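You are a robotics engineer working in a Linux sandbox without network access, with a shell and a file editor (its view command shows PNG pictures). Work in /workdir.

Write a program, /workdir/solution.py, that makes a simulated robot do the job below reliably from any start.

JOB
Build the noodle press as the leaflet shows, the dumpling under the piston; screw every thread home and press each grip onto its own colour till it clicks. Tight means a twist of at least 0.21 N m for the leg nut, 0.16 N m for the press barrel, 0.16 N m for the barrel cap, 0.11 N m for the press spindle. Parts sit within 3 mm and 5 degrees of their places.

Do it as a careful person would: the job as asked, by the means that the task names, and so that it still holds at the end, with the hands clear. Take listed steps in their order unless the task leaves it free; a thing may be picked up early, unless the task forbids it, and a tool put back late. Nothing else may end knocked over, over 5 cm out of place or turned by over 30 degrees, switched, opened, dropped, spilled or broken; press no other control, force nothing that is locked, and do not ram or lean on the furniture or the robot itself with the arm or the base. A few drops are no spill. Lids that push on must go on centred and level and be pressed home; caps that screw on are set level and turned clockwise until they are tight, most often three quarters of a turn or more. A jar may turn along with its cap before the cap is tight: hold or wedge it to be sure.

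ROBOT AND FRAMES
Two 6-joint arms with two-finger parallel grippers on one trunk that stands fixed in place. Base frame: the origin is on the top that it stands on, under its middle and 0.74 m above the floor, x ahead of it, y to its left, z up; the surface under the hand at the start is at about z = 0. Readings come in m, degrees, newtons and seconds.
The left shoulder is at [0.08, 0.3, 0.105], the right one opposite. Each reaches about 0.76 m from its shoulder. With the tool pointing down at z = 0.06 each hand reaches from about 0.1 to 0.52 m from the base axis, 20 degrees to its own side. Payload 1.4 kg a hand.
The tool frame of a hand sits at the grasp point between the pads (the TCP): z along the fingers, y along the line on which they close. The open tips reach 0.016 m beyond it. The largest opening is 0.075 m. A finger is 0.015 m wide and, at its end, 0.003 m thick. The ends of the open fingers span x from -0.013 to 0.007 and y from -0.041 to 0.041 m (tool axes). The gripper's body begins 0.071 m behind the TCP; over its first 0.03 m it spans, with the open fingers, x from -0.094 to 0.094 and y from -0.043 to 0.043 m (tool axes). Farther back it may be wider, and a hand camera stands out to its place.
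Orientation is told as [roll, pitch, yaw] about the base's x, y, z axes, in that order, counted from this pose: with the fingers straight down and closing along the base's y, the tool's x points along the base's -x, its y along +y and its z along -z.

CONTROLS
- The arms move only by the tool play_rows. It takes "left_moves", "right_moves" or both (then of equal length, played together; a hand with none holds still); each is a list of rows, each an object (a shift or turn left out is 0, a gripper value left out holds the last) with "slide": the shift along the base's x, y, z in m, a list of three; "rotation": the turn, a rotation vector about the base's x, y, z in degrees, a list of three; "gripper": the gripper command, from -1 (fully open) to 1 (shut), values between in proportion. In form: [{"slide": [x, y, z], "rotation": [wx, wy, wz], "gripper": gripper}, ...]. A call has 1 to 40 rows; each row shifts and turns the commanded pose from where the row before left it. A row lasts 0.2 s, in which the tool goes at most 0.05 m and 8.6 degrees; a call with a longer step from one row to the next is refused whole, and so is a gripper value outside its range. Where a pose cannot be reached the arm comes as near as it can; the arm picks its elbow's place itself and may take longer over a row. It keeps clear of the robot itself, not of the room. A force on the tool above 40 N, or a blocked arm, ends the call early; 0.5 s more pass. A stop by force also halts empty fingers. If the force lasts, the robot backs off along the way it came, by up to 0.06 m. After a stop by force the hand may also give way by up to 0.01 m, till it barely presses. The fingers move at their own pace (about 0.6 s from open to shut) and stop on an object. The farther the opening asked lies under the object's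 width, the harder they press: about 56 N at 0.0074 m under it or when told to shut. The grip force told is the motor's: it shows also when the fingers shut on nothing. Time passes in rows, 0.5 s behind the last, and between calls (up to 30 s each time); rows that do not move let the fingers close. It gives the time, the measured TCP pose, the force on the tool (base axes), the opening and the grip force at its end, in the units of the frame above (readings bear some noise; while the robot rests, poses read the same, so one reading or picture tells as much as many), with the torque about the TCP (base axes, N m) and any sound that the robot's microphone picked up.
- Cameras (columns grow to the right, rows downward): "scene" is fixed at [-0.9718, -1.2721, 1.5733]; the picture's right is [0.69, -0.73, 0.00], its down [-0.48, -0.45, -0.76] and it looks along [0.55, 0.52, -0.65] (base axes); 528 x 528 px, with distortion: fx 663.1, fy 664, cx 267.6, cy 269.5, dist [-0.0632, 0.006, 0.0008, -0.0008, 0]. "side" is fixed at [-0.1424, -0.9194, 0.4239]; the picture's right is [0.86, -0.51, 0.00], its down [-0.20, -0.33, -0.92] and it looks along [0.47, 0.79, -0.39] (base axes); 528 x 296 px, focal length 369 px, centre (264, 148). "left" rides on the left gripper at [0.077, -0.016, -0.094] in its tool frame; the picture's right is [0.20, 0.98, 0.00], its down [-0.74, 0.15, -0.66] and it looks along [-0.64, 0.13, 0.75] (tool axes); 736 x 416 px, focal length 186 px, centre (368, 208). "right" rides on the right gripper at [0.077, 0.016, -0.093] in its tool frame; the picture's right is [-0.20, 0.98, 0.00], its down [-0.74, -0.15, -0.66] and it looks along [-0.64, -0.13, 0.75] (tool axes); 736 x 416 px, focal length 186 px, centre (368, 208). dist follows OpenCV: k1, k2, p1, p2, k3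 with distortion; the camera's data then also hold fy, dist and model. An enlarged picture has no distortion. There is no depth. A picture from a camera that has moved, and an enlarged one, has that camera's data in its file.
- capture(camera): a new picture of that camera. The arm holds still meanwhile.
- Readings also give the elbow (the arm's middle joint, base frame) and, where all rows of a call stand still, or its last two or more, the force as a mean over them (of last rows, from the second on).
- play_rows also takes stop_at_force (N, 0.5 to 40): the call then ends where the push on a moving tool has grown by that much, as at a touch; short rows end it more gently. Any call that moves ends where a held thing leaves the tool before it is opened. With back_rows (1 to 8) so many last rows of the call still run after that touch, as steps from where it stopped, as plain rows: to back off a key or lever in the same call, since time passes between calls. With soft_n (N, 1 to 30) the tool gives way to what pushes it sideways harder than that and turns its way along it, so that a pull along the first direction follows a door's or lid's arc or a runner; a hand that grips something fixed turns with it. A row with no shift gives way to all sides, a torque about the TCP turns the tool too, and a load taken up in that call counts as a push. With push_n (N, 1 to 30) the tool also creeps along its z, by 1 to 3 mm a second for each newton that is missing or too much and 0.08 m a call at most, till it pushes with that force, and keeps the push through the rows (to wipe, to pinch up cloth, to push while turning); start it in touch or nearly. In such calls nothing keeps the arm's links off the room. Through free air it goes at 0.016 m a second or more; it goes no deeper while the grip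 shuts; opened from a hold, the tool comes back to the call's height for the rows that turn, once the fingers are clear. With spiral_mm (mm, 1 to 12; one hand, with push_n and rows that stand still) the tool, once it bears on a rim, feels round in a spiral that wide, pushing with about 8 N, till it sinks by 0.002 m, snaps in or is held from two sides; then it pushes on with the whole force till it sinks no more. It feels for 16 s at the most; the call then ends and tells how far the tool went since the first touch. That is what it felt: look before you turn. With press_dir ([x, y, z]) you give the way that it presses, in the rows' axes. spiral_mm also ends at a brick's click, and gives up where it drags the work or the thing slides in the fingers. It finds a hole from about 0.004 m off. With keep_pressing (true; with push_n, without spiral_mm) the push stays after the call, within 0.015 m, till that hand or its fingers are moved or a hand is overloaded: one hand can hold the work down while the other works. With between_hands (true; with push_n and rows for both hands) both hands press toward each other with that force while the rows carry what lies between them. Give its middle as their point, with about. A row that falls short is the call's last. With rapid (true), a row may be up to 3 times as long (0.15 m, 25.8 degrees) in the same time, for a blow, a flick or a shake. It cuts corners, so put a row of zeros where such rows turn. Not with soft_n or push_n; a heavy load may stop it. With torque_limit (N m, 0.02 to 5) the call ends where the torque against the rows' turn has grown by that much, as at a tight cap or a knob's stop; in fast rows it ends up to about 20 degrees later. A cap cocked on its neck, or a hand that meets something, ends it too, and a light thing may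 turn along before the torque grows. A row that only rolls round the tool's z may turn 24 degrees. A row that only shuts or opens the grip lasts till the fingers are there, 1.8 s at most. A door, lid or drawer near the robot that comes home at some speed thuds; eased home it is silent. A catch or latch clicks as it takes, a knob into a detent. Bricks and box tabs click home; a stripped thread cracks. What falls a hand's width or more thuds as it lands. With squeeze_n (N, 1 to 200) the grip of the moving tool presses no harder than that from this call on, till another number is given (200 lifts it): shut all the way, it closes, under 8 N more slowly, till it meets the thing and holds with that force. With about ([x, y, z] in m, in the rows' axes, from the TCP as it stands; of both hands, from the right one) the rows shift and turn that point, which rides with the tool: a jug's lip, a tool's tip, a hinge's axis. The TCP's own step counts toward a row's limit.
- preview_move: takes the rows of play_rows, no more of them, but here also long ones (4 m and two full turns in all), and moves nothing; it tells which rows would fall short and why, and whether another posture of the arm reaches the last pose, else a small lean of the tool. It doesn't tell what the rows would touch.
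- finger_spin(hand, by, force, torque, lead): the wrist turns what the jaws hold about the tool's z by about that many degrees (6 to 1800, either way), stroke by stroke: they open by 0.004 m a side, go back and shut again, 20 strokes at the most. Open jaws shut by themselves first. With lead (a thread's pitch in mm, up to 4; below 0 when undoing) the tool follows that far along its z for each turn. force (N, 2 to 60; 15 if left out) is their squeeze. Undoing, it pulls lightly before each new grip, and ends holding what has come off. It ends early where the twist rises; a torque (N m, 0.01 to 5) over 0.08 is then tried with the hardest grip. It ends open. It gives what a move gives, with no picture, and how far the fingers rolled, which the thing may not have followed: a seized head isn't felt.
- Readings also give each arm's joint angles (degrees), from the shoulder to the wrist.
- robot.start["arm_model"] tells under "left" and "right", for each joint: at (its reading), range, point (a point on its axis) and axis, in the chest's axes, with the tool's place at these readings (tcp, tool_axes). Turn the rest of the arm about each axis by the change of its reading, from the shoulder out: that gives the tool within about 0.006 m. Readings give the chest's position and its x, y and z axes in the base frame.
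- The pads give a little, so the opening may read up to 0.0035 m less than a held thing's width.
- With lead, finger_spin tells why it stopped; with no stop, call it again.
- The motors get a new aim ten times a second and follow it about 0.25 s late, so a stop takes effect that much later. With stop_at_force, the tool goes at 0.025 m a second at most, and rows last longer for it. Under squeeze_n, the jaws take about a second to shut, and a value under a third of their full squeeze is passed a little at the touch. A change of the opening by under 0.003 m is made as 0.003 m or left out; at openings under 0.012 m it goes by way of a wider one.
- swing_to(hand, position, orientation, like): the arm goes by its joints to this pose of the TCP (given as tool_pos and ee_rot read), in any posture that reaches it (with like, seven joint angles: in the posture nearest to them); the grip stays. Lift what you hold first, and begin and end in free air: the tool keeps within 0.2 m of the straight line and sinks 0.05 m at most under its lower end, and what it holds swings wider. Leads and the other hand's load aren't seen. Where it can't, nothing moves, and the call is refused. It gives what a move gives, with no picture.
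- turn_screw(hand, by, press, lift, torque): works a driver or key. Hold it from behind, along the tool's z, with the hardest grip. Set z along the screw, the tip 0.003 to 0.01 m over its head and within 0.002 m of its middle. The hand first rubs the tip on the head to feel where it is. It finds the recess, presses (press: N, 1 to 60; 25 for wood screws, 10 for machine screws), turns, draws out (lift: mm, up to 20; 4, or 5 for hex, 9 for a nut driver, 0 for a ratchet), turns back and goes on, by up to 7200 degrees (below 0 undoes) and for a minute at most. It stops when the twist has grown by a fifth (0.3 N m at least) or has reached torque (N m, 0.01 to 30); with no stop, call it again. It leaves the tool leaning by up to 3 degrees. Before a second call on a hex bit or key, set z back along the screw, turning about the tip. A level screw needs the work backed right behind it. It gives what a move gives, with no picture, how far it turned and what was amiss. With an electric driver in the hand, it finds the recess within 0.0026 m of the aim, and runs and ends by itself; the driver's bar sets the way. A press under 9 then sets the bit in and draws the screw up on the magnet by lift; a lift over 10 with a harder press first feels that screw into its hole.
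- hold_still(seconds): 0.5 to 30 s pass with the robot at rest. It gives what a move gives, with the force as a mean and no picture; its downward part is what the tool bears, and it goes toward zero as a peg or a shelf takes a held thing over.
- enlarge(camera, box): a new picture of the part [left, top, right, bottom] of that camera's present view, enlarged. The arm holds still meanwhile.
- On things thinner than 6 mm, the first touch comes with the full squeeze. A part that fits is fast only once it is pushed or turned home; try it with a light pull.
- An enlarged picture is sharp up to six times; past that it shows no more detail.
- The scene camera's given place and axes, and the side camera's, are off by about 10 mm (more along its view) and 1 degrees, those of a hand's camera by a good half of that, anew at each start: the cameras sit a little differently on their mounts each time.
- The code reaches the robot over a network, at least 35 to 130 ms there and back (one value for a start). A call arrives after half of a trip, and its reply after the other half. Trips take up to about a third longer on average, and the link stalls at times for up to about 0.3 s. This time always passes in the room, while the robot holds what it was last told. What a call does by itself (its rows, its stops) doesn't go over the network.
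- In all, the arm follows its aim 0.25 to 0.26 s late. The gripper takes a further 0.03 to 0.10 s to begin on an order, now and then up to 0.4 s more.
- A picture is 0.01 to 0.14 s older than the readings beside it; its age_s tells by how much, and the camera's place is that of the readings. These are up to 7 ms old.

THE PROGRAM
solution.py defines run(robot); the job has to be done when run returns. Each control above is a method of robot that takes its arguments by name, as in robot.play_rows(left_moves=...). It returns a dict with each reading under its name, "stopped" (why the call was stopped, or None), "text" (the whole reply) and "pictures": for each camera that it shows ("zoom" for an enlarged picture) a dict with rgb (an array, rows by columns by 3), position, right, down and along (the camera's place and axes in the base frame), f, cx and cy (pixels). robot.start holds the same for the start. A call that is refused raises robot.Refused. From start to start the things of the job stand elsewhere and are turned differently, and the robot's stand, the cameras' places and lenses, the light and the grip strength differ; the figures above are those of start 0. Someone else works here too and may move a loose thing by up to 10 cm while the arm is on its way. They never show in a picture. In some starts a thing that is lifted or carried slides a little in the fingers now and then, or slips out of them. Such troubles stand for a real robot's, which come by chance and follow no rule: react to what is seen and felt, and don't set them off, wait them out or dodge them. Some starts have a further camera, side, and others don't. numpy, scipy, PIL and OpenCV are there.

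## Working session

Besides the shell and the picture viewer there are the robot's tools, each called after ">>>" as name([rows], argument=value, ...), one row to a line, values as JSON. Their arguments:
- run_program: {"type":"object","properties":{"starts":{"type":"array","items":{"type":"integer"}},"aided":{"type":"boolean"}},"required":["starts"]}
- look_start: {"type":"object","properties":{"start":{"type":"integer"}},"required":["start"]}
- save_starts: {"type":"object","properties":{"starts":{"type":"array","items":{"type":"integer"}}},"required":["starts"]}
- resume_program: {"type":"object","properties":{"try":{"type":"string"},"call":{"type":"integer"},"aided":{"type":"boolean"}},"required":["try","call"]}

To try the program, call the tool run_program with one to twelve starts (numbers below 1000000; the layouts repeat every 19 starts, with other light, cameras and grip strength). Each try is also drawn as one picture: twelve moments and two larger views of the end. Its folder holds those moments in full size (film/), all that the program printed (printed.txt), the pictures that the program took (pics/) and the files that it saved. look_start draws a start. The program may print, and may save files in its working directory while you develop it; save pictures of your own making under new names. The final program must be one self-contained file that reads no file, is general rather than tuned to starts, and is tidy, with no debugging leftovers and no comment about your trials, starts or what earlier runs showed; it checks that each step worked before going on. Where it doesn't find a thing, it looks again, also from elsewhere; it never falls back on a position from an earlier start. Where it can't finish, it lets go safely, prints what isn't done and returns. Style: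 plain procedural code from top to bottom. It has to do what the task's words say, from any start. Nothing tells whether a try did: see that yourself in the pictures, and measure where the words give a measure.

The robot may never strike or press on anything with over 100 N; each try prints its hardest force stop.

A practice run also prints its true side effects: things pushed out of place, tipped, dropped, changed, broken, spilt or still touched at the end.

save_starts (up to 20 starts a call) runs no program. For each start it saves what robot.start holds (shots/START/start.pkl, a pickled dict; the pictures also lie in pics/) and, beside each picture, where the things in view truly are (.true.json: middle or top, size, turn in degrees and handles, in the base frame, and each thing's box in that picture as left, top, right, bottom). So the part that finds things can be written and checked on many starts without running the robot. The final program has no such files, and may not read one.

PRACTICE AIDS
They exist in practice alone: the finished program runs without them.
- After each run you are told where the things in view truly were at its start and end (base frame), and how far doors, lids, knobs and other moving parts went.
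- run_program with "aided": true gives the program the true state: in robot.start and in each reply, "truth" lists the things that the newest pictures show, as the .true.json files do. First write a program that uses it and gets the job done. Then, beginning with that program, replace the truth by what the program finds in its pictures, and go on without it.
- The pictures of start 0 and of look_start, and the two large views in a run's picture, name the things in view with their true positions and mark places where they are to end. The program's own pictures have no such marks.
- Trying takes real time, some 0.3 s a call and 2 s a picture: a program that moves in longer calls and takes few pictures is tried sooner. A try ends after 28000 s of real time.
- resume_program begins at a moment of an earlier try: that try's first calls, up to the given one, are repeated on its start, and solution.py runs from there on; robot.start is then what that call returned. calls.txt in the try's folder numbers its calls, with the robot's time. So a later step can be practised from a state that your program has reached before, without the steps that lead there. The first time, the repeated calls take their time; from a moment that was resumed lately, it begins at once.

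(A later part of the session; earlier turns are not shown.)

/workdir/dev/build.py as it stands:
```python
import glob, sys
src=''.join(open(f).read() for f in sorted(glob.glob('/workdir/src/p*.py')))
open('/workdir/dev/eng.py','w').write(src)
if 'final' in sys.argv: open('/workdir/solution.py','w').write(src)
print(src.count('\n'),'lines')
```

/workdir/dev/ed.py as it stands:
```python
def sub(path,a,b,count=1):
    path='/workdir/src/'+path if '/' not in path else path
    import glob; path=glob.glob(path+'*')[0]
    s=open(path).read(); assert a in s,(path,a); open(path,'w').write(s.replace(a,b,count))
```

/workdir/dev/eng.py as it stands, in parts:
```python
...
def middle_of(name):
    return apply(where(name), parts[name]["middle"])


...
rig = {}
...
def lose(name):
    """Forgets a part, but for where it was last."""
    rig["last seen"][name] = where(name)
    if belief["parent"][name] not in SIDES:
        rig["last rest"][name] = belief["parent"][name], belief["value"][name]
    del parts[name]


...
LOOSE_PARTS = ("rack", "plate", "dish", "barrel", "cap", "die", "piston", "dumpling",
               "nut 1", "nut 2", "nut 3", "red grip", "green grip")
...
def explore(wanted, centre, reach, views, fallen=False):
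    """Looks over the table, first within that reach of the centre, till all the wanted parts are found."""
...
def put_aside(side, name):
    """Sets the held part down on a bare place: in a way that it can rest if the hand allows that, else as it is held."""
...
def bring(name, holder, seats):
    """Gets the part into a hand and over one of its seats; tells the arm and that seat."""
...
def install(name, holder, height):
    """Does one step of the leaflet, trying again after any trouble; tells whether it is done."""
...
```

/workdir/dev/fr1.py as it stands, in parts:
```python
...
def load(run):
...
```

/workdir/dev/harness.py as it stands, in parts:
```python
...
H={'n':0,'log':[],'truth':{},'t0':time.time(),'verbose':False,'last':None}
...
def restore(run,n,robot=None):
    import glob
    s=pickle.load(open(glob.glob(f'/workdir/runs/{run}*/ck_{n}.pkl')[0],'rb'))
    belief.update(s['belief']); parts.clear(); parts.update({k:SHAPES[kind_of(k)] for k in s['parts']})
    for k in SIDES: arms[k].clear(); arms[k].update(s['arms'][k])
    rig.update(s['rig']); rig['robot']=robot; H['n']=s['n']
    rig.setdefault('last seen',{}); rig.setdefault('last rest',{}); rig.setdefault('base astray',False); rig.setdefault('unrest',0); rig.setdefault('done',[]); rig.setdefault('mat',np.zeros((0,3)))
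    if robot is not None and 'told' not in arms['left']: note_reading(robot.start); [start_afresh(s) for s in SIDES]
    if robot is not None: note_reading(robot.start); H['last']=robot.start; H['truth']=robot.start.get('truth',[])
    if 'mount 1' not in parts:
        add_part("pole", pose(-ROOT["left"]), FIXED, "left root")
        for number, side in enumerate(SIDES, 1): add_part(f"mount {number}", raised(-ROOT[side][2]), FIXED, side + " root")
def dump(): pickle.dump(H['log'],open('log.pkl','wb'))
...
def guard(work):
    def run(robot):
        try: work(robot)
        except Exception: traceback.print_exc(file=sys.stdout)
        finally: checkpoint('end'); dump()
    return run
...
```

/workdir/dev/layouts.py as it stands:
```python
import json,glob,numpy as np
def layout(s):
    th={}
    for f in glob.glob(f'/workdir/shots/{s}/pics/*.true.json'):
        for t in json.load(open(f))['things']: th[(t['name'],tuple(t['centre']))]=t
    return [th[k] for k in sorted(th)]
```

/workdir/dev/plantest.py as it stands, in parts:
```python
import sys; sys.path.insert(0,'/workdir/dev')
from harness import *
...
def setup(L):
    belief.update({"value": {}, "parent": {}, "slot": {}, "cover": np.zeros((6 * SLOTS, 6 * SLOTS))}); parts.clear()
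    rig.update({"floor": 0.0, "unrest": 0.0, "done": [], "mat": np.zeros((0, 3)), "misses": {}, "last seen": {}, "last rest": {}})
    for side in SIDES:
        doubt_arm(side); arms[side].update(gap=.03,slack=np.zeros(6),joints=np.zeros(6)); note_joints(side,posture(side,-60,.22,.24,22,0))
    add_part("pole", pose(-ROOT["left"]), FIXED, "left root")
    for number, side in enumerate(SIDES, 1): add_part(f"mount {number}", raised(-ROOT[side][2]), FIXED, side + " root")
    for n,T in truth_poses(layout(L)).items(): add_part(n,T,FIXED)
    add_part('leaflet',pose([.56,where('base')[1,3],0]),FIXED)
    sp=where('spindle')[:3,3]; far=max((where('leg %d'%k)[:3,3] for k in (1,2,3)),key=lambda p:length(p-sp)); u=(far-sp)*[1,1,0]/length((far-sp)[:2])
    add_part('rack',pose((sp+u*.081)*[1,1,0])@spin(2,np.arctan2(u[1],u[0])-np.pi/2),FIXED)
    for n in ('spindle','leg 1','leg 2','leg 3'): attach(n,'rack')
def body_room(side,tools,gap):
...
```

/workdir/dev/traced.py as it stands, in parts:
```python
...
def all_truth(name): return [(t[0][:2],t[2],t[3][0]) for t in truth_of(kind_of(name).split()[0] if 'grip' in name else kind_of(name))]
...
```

View /workdir/pics/a.png

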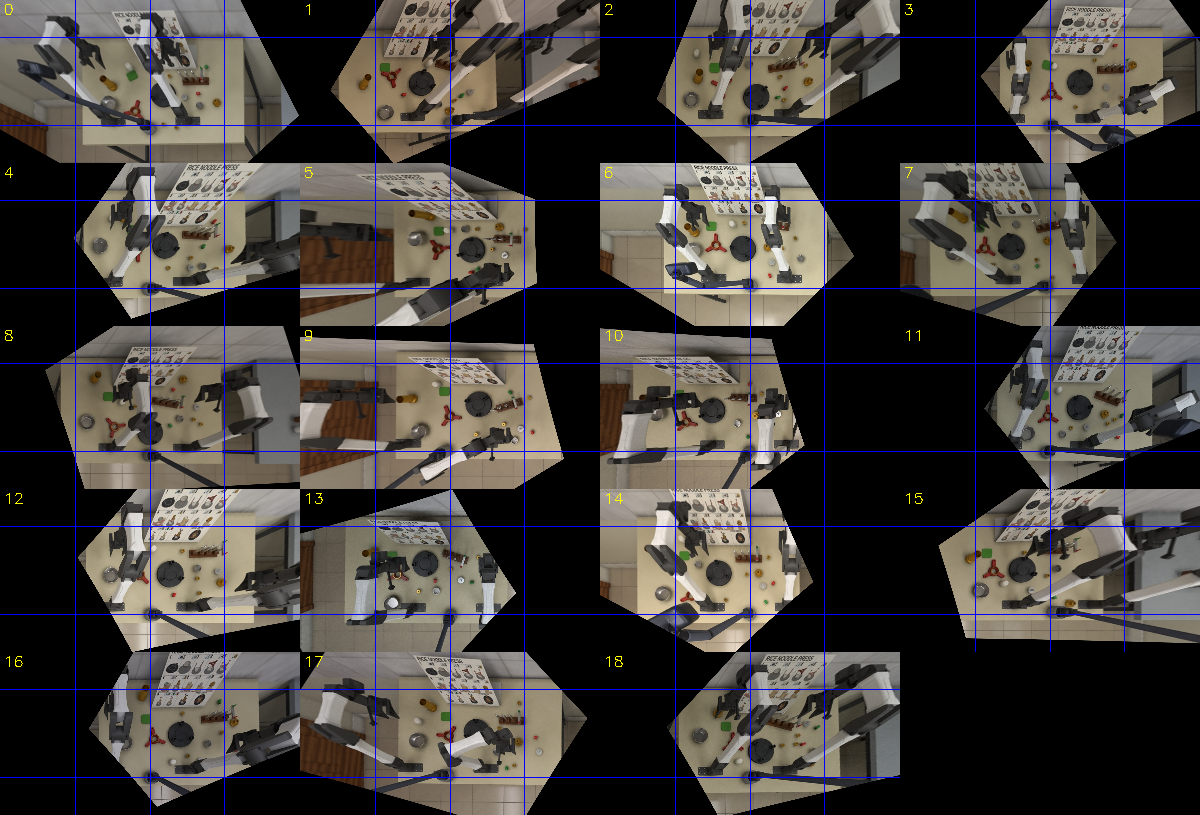

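```bash
cd /workdir; PYTHONPATH=dev python - <<'E'
from ed import sub
sub('p6','''    explore(LOOSE_PARTS + ("spindle",), middle_of("base") + [0.05, 0, 0], 0.45, 40)
''','''    explore(LOOSE_PARTS + ("spindle",), middle_of("base") + [0.05, 0, 0], 0.45, 40)
    rig["table span"] = np.sort([middle_of(name)[1] for name in parts])[[0, -1]]
''')
sub('p7','''    """Bare places on the table for the part, those that are handiest for these arms first."""
    cells = np.stack(np.meshgrid(np.arange(0.06, 0.44, 0.02), np.arange(-0.6, 0.6, 0.02), 0), axis=-1).reshape(-1, 3)''','''    """Bare places for the part, no nearer to the table's ends than things have stood; the handiest for these arms first."""
    cells = np.stack(np.meshgrid(np.arange(0.06, 0.44, 0.02), np.arange(*rig["table span"], 0.02), 0), axis=-1).reshape(-1, 3)''')
E
sed -i "s/    for n in ('spindle','leg 1','leg 2','leg 3'): attach(n,'rack')/&\n    rig['table span']=np.sort([middle_of(name)[1] for name in parts])[[0, -1]]/" dev/plantest.py
sed -i "s/rig.setdefault('last seen',{});/rig.setdefault('table span',np.array([-.33,.33])); &/" dev/harness.py
python dev/build.py; ls runs/097_start16 | grep "s053\|ck_5"; sed -n '533,538p' runs/097_start16/calls.txt | cut -c1-100; python - <<'E'
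import pickle,numpy as np
s=pickle.load(open('/workdir/runs/097_start16/s0535.pkl','rb'))[0]; s['belief']['cover']=s['belief']['cover'].astype(float)+1e-11*np.eye(len(s['belief']['cover'])); print(s['n'],s['parts'])
pickle.dump(s,open('/workdir/runs/097_start16/ck_535.pkl','wb'))
E
cat > solution.py <<'E'
import sys; sys.path.insert(0,'/workdir/dev')
from traced import *
def work(robot):
    restore('097_start16',535,robot); H['show']=1; eng.ATTEMPTS=5
    if 'barrel' in parts: lose('barrel')
    def put_in(name,holder,seats):
        side,seat=eng.bring(name,holder,seats); eng.put_aside(side,name); print('PUT',all_truth(name)); raise KeyboardInterrupt
    eng.put_in=put_in
    try: eng.install('barrel','plate',10)
    except KeyboardInterrupt: pass
run=guard(work)
E
```

```text
2675 lines
ck_502.pkl
s0534.pkl
s0535.pkl
s0539.pkl
533 809.4 s play_rows
534 809.4 s capture
535 809.8 s enlarge
536 811.7 s play_rows
537 813.8 s play_rows
538 815.4 s play_rows
535 ['pole', 'mount 1', 'mount 2', 'base', 'leaflet', 'rack', 'plate', 'nut 1', 'cap', 'nut 2', 'spindle', 'leg 1', 'leg 2', 'leg 3', 'red grip', 'nut 3', 'dumpling', 'die', 'piston', 'barrel', 'dish', 'green grip']
```

```bash
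cd /workdir && cat solution.py | head -40 && ls runs | tail -5 && wc -l src/*.py dev/eng.py
```

```text
import sys; sys.path.insert(0,'/workdir/dev')
from traced import *
def work(robot):
    restore('097_start16',535,robot); H['show']=1; eng.ATTEMPTS=5
    if 'barrel' in parts: lose('barrel')
    def put_in(name,holder,seats):
        side,seat=eng.bring(name,holder,seats); eng.put_aside(side,name); print('PUT',all_truth(name)); raise KeyboardInterrupt
    eng.put_in=put_in
    try: eng.install('barrel','plate',10)
    except KeyboardInterrupt: pass
run=guard(work)
096_start11
096_start15
097_start11
097_start16
098_start16
   154 src/p1_arm.py
   238 src/p2_shapes.py
   179 src/p3_belief.py
   281 src/p4_sight.py
   293 src/p5_motion.py
   474 src/p6_finding.py
   465 src/p7_handling.py
   152 src/p8_fitting.py
   157 src/p9_screwing.py
   282 src/pa_job.py
  2675 dev/eng.py
  5350 total
```

>>> resume_program(try="097_start16", call=535, aided=true)

```text
start 16: the program ran to its end; ended at 959 s after 172 calls; force stops 0; side effects: none; picture: runs/099_start16/film.png
truly, at the start (base frame, m): press base middle [0.338, -0.25, 0.018], turned -87.0 degrees; noodle dish middle [0.279, 0.199, 0.014], turned 140.0 degrees; press leg middle [0.459, -0.447, 0.054], turned -86.0 degrees; press leg middle [0.463, -0.497, 0.054], turned -86.0 degrees; press leg middle [0.467, -0.547, 0.054], turned -86.0 degrees; press top plate middle [0.328, -0.036, 0.009], turned -80.0 degrees; noodle die middle [0.261, -0.461, 0.008], turned 72.0 degrees; rice dumpling middle [0.119, -0.173, 0.018], turned 42.0 degrees; press piston middle [0.126, -0.402, 0.015], turned -60.0 degrees; leg nut middle [0.506, -0.267, 0.007], turned -43.0 degrees; leg nut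 middle [0.167, -0.303, 0.007], turned -76.0 degrees; leg nut middle [0.35, -0.584, 0.007], turned -104.0 degrees; press barrel middle [0.648, 0.05, 0.039], turned 48.0 degrees; barrel cap middle [0.429, -0.684, 0.014], turned 5.0 degrees; press spindle middle [0.471, -0.607, 0.046], turned 4.0 degrees; red spindle grip middle [0.202, -0.699, 0.011], turned -52.0 degrees
truly, at the end (base frame, m): press base middle [0.338, -0.25, 0.018], turned -87.0 degrees; noodle dish middle [0.339, -0.251, 0.028], turned 35.0 degrees; press leg middle [0.417, -0.246, 0.062], turned -89.0 degrees; press leg middle [0.295, -0.183, 0.062], turned -58.0 degrees; press leg middle [0.302, -0.321, 0.062], turned -117.0 degrees; press top plate middle [0.358, -0.249, 0.092], turned -87.0 degrees; noodle die middle [0.338, -0.25, 0.101], turned 122.0 degrees; rice dumpling middle [0.119, -0.173, 0.018], turned 42.0 degrees; press piston middle [0.126, -0.402, 0.015], turned -60.0 degrees; leg nut middle [0.417, -0.246, 0.101], turned -63.0 degrees; leg nut middle [0.295, -0.183, 0.101], turned -17.0 degrees; press barrel middle [0.154, -0.028, 0.039], turned 15.0 degrees; barrel cap middle [0.429, -0.684, 0.014], turned 5.0 degrees; press spindle middle [0.472, -0.607, 0.046], turned 4.0 degrees; red spindle grip middle [0.202, -0.699, 0.011], turned -52.0 degrees; green spindle grip middle [0.594, -0.565, 0.011], turned 175.0 degrees
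[535 t810] find barrel
   [537 t812] looked from elsewhere barrel 0.08 []
   [543 t817] way round barrel 0.78
   [543 t817] way round barrel 0.28
[543 t817] found barrel [0.718 0.029 0.003] lean 0 [([0.73, 0.034], 48.0, 0, 0.0)]
   [607 t848] looked from elsewhere barrel 0.65 [([0.73, 0.034], 48.0, 0, 0.0)]
[607 t848] RESCUE barrel left -2.3
[607 t848] take barrel left cost -2.33 placing 0.00 tilt 60 [0.718 0.029 0.002]
   [613 t854] way round barrel 0.82
   [613 t854] way round barrel 0.35
[622 t864] set down barrel
   [630 t877] lowered [-0.7  0.   0.7 -0.4 -0.5] F[ 0 -1  0] T0.05 g53.6 [([0.273, 0.309], 18.0, 97, -0.016)]
[641 t886] take barrel left cost 0.93 placing 0.40 tilt 53 [0.247 0.344 0.037]
   [646 t892] way round barrel 0.74
   [646 t892] way round barrel 0.39
[656 t900] set down barrel
   [663 t912] lowered [-7.   4.   0.2  0.9  1.3] F[-1  2  3] T0.00 g54.2 [([0.173, -0.003], 15.0, 1, 0.0)]
[673 t922] take barrel right cost 0.83 placing 0.41 tilt 8 [ 0.159 -0.005 -0.   ]
   [680 t929] way round barrel 0.86
   [680 t929] way round barrel 0.27
   [695 t944] fit [-0.4  2.4 20.6  0.9  0.1] [-1.6  2.6 21.   0.9  0.2] F[-1  1 -2] T0.03 g54.2 [([0.34, -0.248], -28.0, 1, 0.114)]
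[695 t944] set down barrel
   [703 t955] lowered [-0.8  0.5 -0.3 -0.  -0. ] F[ 0 -1  2] T-0.03 g54.2 [([0.154, -0.028], 15.0, 0, 0.0)]
PUT [([0.154, -0.028], 0, 0.0), ([0.429, -0.684], 0, 0.0)]
== [707] end  sim 959 real 911 (waiting 114)
```

```bash
cd /workdir && cat src/pa_job.py && cat dev/full.py
```

```text
# ---------------------------------------------------------------- the job

STEPS = (  # the leaflet's order: each part, what it goes on, and its seat's height there in mm
    ("dish", "base", 14), ("leg 1", "base", 14), ("leg 2", "base", 14), ("leg 3", "base", 14), ("plate", "base", 84.4),
    ("nut 1", "leg 1", 80.4), ("nut 2", "leg 2", 80.4), ("nut 3", "leg 3", 80.4), ("die", "plate", 10),
    ("barrel", "plate", 10), ("dumpling", "barrel", 3), ("piston", "barrel", 39), ("cap", "barrel", 68),
    ("spindle", "cap", 6), ("red grip", "spindle", 61.3), ("green grip", "spindle", 61.3))
PINCH_GAP = 0.06
PINCHED = 0.0364
TOPPLING = 0.052  # the cap can't rest on its side: to be turned over it is let go aslant, this high over the table
HANDY = 1.7
ATTEMPTS = 12


def seats_of(name, height):
    """The poses in its holder's frame at which the part is in place."""
    if "grip" in name:
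        return pose([PIN_X[name.split()[0]] * MM, 0, height * MM]) @ likenesses(name)
    if "leg" not in name:
        return raised(height * MM) @ likenesses("nut" if name in ("spindle", "dumpling") else name)
    sockets = spin(2, LEG_ANGLES) @ pose([0.08, 0, height * MM])
    taken = [belief["value"][other][:2, 3] for other in rig["done"] if "leg" in other]
    return np.concatenate([socket @ likenesses(name) for socket in sockets
                           if all(length(socket[:2, 3] - place) > 0.03 for place in taken)])


def seat_under(name, holder, seats):
    """The seat on which the part sits, or in whose thread; None if it is elsewhere."""
    offsets = inverse(where(holder) @ seats) @ where(name)
    best = np.argmin(length(offsets[:, :3, 3]) + 0.01 * np.abs(heading(offsets)))
    centred = length(offsets[best, :2, 3]) < (4 if name in ("dish", "dumpling") else 2.5) * MM
    highest = ENTRIES[kind_of(name)][0] + (2.5 if name == "spindle" else 0.5) if kind_of(name) in THREADS else 10 if "grip" in name else 2.5
    entered = offsets[best, 2, 3] < highest * MM
    return seats[best] if centred and entered and lean(offsets[best]) < 5 * DEG else None


def goals_of(name, holder, seats):
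    """Where the hand has to take the part, from how far above it comes, and how far it then has to turn it."""
    mouth, release = ENTRIES[kind_of(name)][:2]
    sweep = {"nut": 30, "barrel": 60, "cap": 60, "spindle": 30}.get(kind_of(name), 0) * DEG
    return where(holder) @ seats @ raised(release * MM), (mouth - release + 12) * MM, sweep


def plan_from(name, frame, goals):
    """The plan to take the part to the goals, if it lay at this pose."""
    value, parent = belief["value"][name], belief["parent"][name]
    belief["value"][name], belief["parent"][name] = frame, None
    plan = plan_move(name, *goals)
    belief["value"][name], belief["parent"][name] = value, parent
    return plan


def nearest_arm(point):
    return "left" if point[1] > 0 else "right"


def handy_rests(name, goals, limit):
    """Poses on the table, each with those that look the same, from which the part can be taken handily to the goals."""
    places = free_places(name, [nearest_arm(middle_of(name)), nearest_arm(where("base")[:3, 3])])
    fallen = lean(where(name) @ likenesses(name)).min() > 25 * DEG
    tips = [tip for tip in TIPS[kind_of(name)] if tip == 0 or fallen and tip * DEG < max(100 * DEG, lean(where(name)) + 0.3)]
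    tips = tips or TIPS[kind_of(name)]
    for number, place in enumerate(places[:80:2]):
        rests = [frame for tip, frame in resting_poses(name, True) if tip == tips[number % len(tips)]]
        rest = rests[chance.integers(len(rests))]
        onward = plan_from(name, pose(place) @ rest, goals)
        if onward and onward["placing"] < min(limit, HANDY + 0.1 * number) and onward["cost"] < 2 * HANDY + 0.1 * number:
            leans = (0, -9, 9) if lean(rest) > 45 * DEG and name != "spindle" else (0,)
            frames = [pose(place) @ on_table(name, pose(axes=rest[:3, :3]) @ spin(0, one * DEG)) for one in leans]
            if name == "cap" and lean(where(name)) > 120 * DEG > lean(rest):
                frames = pose(place + TOPPLING * UP) @ spin(2, np.arange(0, 360, 30) * DEG) @ on_table(name, spin(0, 57 * DEG))
            yield np.concatenate([frame @ likenesses(name) for frame in frames])


def plan_shift(name, goals, limit, depth=2):
    """A plan, with its poses, to set the part down where it can be taken on to the goals, if need be by more shifts."""
    plans, beyond_reach = [], []
    for _, frames in zip(range(10), handy_rests(name, goals, limit)):
        plan = plan_move(name, frames, 0.02)
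        if plan and plan["cost"] < 2 * HANDY:
            return plan, frames
        plans += [(plan, frames)] if plan else []
        beyond_reach.append(frames)
    if depth and beyond_reach and not plans:
        return plan_shift(name, (np.concatenate(beyond_reach[:3]), 0.02), np.inf, depth - 1)
    return min(plans, key=lambda one: one[0]["cost"], default=(None, None))


def bring(name, holder, seats):
    """Gets the part into a hand and over one of its seats; tells the arm and that seat."""
    plan = plan_move(name, *goals_of(name, holder, seats))
    for shifts in range(4):
        if plan and plan["cost"] + plan["placing"] < (3 + shifts) * HANDY and plan["placing"] < (1 + shifts / 2) * HANDY:
            break
        shift, frames = plan_shift(name, goals_of(name, holder, seats), plan["placing"] - 0.7 if plan else np.inf)
        if shift:
            take(name, shift)
            set_down(shift["side"], name, frames)
        elif plan:
            break
        elif look_from_elsewhere(nearest_arm(middle_of(name)), name) < SEEN:
            lose(name)
            raise Trouble("it is no longer where it was")
        else:
            rescue = plan_rescue(name)
            take(name, rescue)
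            put_aside(rescue["side"], name)
        plan = plan_move(name, *goals_of(name, holder, seats))
    if plan is None:
        raise Trouble("no grasp was found")
    take(name, plan)
    if name == "dumpling" and lean(belief["value"][name]) < np.pi / 2:
        turn_round(name)
    for _ in range(3):
        in_hand = belief["value"][name]
        seat = seats[hover(plan["side"], name, *goals_of(name, holder, seats))]
        look_at_fit(plan["side"], name, holder, seat)
        if length(twist_of(inverse(in_hand) @ belief["value"][name])[3:]) < 8 * DEG:
            break
    return plan["side"], seat


def plan_pinch(name):
    """The arm and the grasp with which a level hand has one finger over a grip and the other under the bar."""
    ways = spin(2, np.arange(0, 360, 7.5) * DEG)[:, None] @ spin(0, np.array([90, -90]) * DEG)
    grasps = (raised(10 * MM) @ ways @ pose(-PAD / 2)).reshape(-1, 4, 4)
    paths = pick_poses(name, where(name) @ grasps)[:3]
    costs = np.array([path_cost(side, paths) + crowding(side, paths, PINCH_GAP) for side in SIDES])
    costs += rig["unrest"] * chance.random(costs.shape)
    for arm, way in zip(*np.unravel_index(np.argsort(costs, axis=None)[:20], costs.shape)):
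        if costs[arm, way] < np.inf and permitted(SIDES[arm], paths[::-1, way], PINCH_GAP):
            return SIDES[arm], grasps[way]
    raise Trouble("the hand can't get at it")


def press_home(name):
    """Squeezes a grip down its pin till it clicks, and with that hold makes sure that the spindle is still tight."""
    side, grasp = plan_pinch(name)
    park(OTHER[side])
    set_gap(side, PINCH_GAP, squeeze_n=200)
    if not travel(side, joints_for(side, drawn_back(where(name) @ grasp, 0.05))):
        raise Trouble("the way to it is blocked")
    grips = [other for other in parts if belief["parent"][other] == "spindle"]
    for back in (0.03, 0.0):
        if max(inspect(side, "spindle", *grips)) < SEEN:
            confirm(side, name)
            raise Trouble("it does not show well")
        slide_to(side, drawn_back(where(name) @ grasp, back), 0.3)
        settle(side, drawn_back(where(name) @ grasp, back), 1 * MM + back / 30)
    set_gap(side, 0)
    if abs(arms[side]["gap"] - PINCHED) < 3 * MM:
        tighten(side, "spindle", 8 * NIP, 0.33)
    set_gap(side, PINCH_GAP)
    doubt(name, spread(0.1, 3, 0.5, 0))
    draw_back(side)
    confirm(side, name)
    if not rig["clicked"]:
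        raise Trouble("it did not click")


def put_in(name, holder, seats):
    """Takes the part as far into its place as the hand can, and lets go; tells the arm."""
    rig["clicked"] = False
    side, seat = bring(name, holder, seats)
    if "grip" in name and wrong_way_round(side, holder):
        raise Trouble("the pins stand the other way round")
    if not enter(side, name, holder, seat):
        raise Trouble("it did not go in")
    if name == "dumpling":
        settle(side, tool_for(name, where(holder) @ seat @ raised(ENTRIES[name][1] * MM)))
    let_go(side, name, holder)
    doubt("base", spread(0.4, 0, 0, 0.2))
    fall = miss_of(name, where(holder) @ seat)[2] / MM - ENTRIES[kind_of(name)][1]
    doubt(name, spread(3, max(1.5, 0.7 * fall), 2, 2))
    note_coaxial(name, holder, seat)
    if name == "dumpling":
        believe(name, seat, spread(2, 0.5, 0.5, 1), holder)
    if kind_of(name) not in THREADS:
        draw_back(side)
    confirm(side, name)
    return side


def find(name, holder, seats):
    """Looks for a part that is not where it was: where it may have dropped back or in, then all over the table."""
    last = rig["last seen"].get(name, where("base"))[:3, 3]
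    seat = seats[np.argmin(length((where(holder) @ seats)[:, :3, 3] - last))]
    guesses = [(holder, seat @ raised(ENTRIES[kind_of(name)][1] * MM * (kind_of(name) in THREADS)))]
    rig["floor"] = 0.1
    for parent, frame in guesses + [rig["last rest"][name]] if name in rig["last rest"] else ():
        if name not in parts and length(((where(parent) @ frame)[:3, 3] - last)[:2]) < 0.04:
            add_part(name, frame, spread(2, 1, 1.5, 3), parent)
            if look_from_elsewhere(nearest_arm(last), name) < SEEN + 0.15:
                del parts[name]
    if name in parts:
        return
    reach, views = 0.1 + 0.12 * rig["unrest"], round(2 + 5 * rig["unrest"])
    if not explore([name], last * [1, 1, 0], reach, views, fallen=True) and not comb(name, last * [1, 1, 0], 3):
        raise Trouble("it was not found")
    side = fresh_view(nearest_arm(middle_of(name)), name)
    match = inspect(side, name)[0] if side else 1.0
    if (inspect(side, name)[0] if side and wrong_way_round(side, name) else match) < SEEN + 0.1:
        del parts[name]
        raise Trouble("what was taken for it is something else")


def recover():
    """Frees both hands after a step that went wrong."""
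    for side in SIDES:
        withdraw(side)
        for name in held_by(side):
            put_aside(side, name)


def install(name, holder, height):
    """Does one step of the leaflet, trying again after any trouble; tells whether it is done."""
    for attempt in range(ATTEMPTS):
        rig["unrest"] = 0.4 * attempt
        try:
            if attempt:
                recover()
            if "base" not in parts:
                rig["floor"] = 0.1
                find_base()
            seats, side = seats_of(name, height), nearest_arm(middle_of("base"))
            if name not in parts:
                find(name, holder, seats)
            elif attempt and belief["parent"][name] == holder:
                doubt("base", spread(1.5, 0, 0, 0.7))
                doubt(name, spread(1, 1, 1, 2))
                look_from_elsewhere(side, name)
            rig["floor"] = 0.0
            if seat_under(name, holder, seats) is None:
                side = put_in(name, holder, seats)
            seat = seat_under(name, holder, seats)
            if seat is None:
                raise Trouble("it does not sit in its place")
            if kind_of(name) in THREADS:
                screw_home(side, name, holder, seat)
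            if "grip" in name:
                press_home(name)
            rig["done"].append(name)
            return True
        except Exception as trouble:
            print(f"{name}: {trouble}")
    return False


def leave():
    """Sets down what is still held and takes both hands away from the press."""
    for _ in range(3):
        try:
            recover()
            if all([park(side) for side in SIDES]):
                return
        except Exception as trouble:
            print(f"leaving: {trouble}")


def get_ready():
    """Takes stock, anew after any trouble; tells whether that worked."""
    for attempt in range(4):
        try:
            if attempt:
                recover()
            take_stock()
            return True
        except Exception as trouble:
            print(f"looking round: {trouble}")
    return False


def run(robot):
    wake(robot)
    for step in STEPS if get_ready() else ():
        if not install(*step) and "grip" not in step[0]:
            break
    leave()
    missing = [name for name, _, _ in STEPS if name not in rig["done"]]
    print("Not done: " + ", ".join(missing) if missing else "The press is built.")
import sys; sys.path.insert(0,'/workdir/dev')
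from traced import *
import contextlib
def run(robot):
    eng.ATTEMPTS=6
    with open('trace.txt','w',buffering=1) as f, contextlib.redirect_stdout(f):
        guard(whole)(robot)
    L=open('trace.txt').read().split('\n')
    keep=[l[:130] for l in L if l and not l.startswith((' ','==','[')) or 'FAILED' in l or 'SLID' in l]
    print('\n'.join(keep[-25:]))
```

```bash
cd /workdir && python dev/build.py && cp dev/full.py solution.py && cd dev && (nohup python plantest.py plain 0,1,2,3,4,5,6,7,8,9,10,11,12,13,14,15,16,17,18 > /tmp/plantest_plain.txt 2>&1 &) ; sleep 2; echo ok
```

```text
2675 lines
ok
```

>>> run_program(starts=[17,18], aided=true)

```text
start 17: the program ran to its end; ended at 1799 s after 1195 calls; force stops 0; side effects: none; picture: runs/100_start17/film.png
truly, at the start (base frame, m): press base middle [0.35, -0.228, 0.018], turned -88.0 degrees; noodle dish middle [0.269, 0.228, 0.014], turned 83.0 degrees; press leg middle [0.445, -0.425, 0.054], turned -90.0 degrees; press leg middle [0.445, -0.475, 0.054], turned -90.0 degrees; press leg middle [0.445, -0.525, 0.054], turned -90.0 degrees; press top plate middle [0.317, 0.017, 0.009], turned -4.0 degrees; noodle die middle [0.191, -0.39, 0.008], turned -3.0 degrees; rice dumpling middle [0.423, 0.222, 0.018], turned 117.0 degrees; press piston middle [0.197, -0.724, 0.015], turned 158.0 degrees; leg nut middle [0.382, -0.407, 0.007], turned -114.0 degrees; leg nut middle [0.583, -0.562, 0.007], turned -94.0 degrees; leg nut middle [0.085, -0.527, 0.007], turned 16.0 degrees; press barrel middle [0.54, 0.128, 0.039], turned 21.0 degrees; barrel cap middle [0.275, -0.559, 0.014], turned 166.0 degrees; press spindle middle [0.445, -0.585, 0.046], turned 0.0 degrees; red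 spindle grip middle [0.312, -0.697, 0.011], turned 109.0 degrees
truly, at the end (base frame, m): press base middle [0.341, -0.223, 0.018], turned -102.0 degrees; noodle dish middle [0.341, -0.224, 0.028], turned 1.0 degrees; press leg middle [0.316, -0.147, 0.062], turned -75.0 degrees; press leg middle [0.42, -0.24, 0.062], turned -104.0 degrees; press leg middle [0.288, -0.282, 0.062], turned -132.0 degrees; press top plate middle [0.36, -0.227, 0.092], turned -102.0 degrees; noodle die middle [0.34, -0.223, 0.101], turned 74.0 degrees; rice dumpling middle [0.343, -0.225, 0.115], turned 113.0 degrees; press piston middle [0.342, -0.223, 0.148], turned -134.0 degrees; leg nut middle [0.316, -0.147, 0.101], turned -111.0 degrees; leg nut middle [0.42, -0.24, 0.101], turned -56.0 degrees; leg nut middle [0.288, -0.282, 0.101], turned 61.0 degrees; press barrel middle [0.341, -0.223, 0.133], turned -76.0 degrees; barrel cap middle [0.341, -0.223, 0.176], turned -115.0 degrees; press spindle middle [0.341, -0.223, 0.208], turned 3.0 degrees; red spindle grip middle [0.299, -0.225, 0.243], turned -150.0 degrees
   [767 t1098] SLID dumpling 0.88 [ 5.2  9.1 15.4  7.5 -6.  -0.3]
   [769 t1100] SLID dumpling 0.57 [-4.9 -9.1 -3.  -1.5  0.3 -0.5]
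The press is built.

start 18: the program ran to its end; ended at 1914 s after 1246 calls; force stops 0; side effects: none; picture: runs/100_start18/film.png
truly, at the start (base frame, m): press base middle [0.214, -0.101, 0.018], turned 78.0 degrees; noodle dish middle [0.336, 0.39, 0.014], turned -66.0 degrees; press leg middle [0.455, -0.185, 0.054], turned -105.0 degrees; press leg middle [0.442, -0.233, 0.054], turned -105.0 degrees; press leg middle [0.429, -0.281, 0.054], turned -105.0 degrees; press top plate middle [0.295, 0.12, 0.009], turned -90.0 degrees; noodle die middle [0.205, -0.521, 0.008], turned 76.0 degrees; rice dumpling middle [0.13, 0.089, 0.018], turned 65.0 degrees; press piston middle [0.43, -0.473, 0.015], turned -93.0 degrees; leg nut middle [0.258, -0.274, 0.007], turned 68.0 degrees; leg nut middle [0.267, -0.385, 0.007], turned 166.0 degrees; leg nut middle [0.337, -0.402, 0.007], turned -169.0 degrees; press barrel middle [0.523, 0.24, 0.039], turned -21.0 degrees; barrel cap middle [0.114, -0.496, 0.014], turned -118.0 degrees; press spindle middle [0.413, -0.339, 0.046], turned -15.0 degrees; red spindle grip middle [0.264, -0.435, 0.011], turned -73.0 degrees
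truly, at the end (base frame, m): press base middle [0.214, -0.1, 0.018], turned 78.0 degrees; noodle dish middle [0.216, -0.101, 0.028], turned -136.0 degrees; press leg middle [0.268, -0.041, 0.062], turned -44.0 degrees; press leg middle [0.136, -0.083, 0.062], turned -14.0 degrees; press leg middle [0.238, -0.177, 0.062], turned -75.0 degrees; press top plate middle [0.22, -0.12, 0.092], turned -162.0 degrees; rice dumpling middle [0.215, -0.1, 0.115], turned 45.0 degrees; press piston middle [0.213, -0.1, 0.148], turned -16.0 degrees; leg nut middle [0.238, -0.177, 0.101], turned 97.0 degrees; leg nut middle [0.268, -0.041, 0.101], turned -140.0 degrees; leg nut middle [0.136, -0.083, 0.101], turned -83.0 degrees; press barrel middle [0.213, -0.101, 0.133], turned -85.0 degrees; barrel cap middle [0.213, -0.101, 0.176], turned 3.0 degrees; press spindle middle [0.213, -0.101, 0.208], turned 60.0 degrees; red spindle grip middle [0.192, -0.137, 0.244], turned -135.0 degrees; green spindle grip middle [0.234, -0.064, 0.243], turned -151.0 degrees
   [117 t128] SLID dish 0.88 [ 2.2  0.5  6.5 -8.7 -3.3 -2.7]
barrel: it is no longer where it was
red grip: the way to it is blocked
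red grip: the way to it is blocked
red grip: the way to it is blocked
red grip: the way to it is blocked
red grip: the way to it is blocked
red grip: the way to it is blocked
[1037 t1654] FAILED red grip [([0.192, -0.137], -135.0, 0, 0.23)]
   [1082 t1711] SLID green grip 0.78 [ -0.   -8.9   3.7 -17.4  -0.2  -0.2]
   [1094 t1724] SLID green grip 0.73 [ 0.1  4.9 -1.  16.9  0.8  0.1]
green grip: it did not go in
Not done: red grip
```

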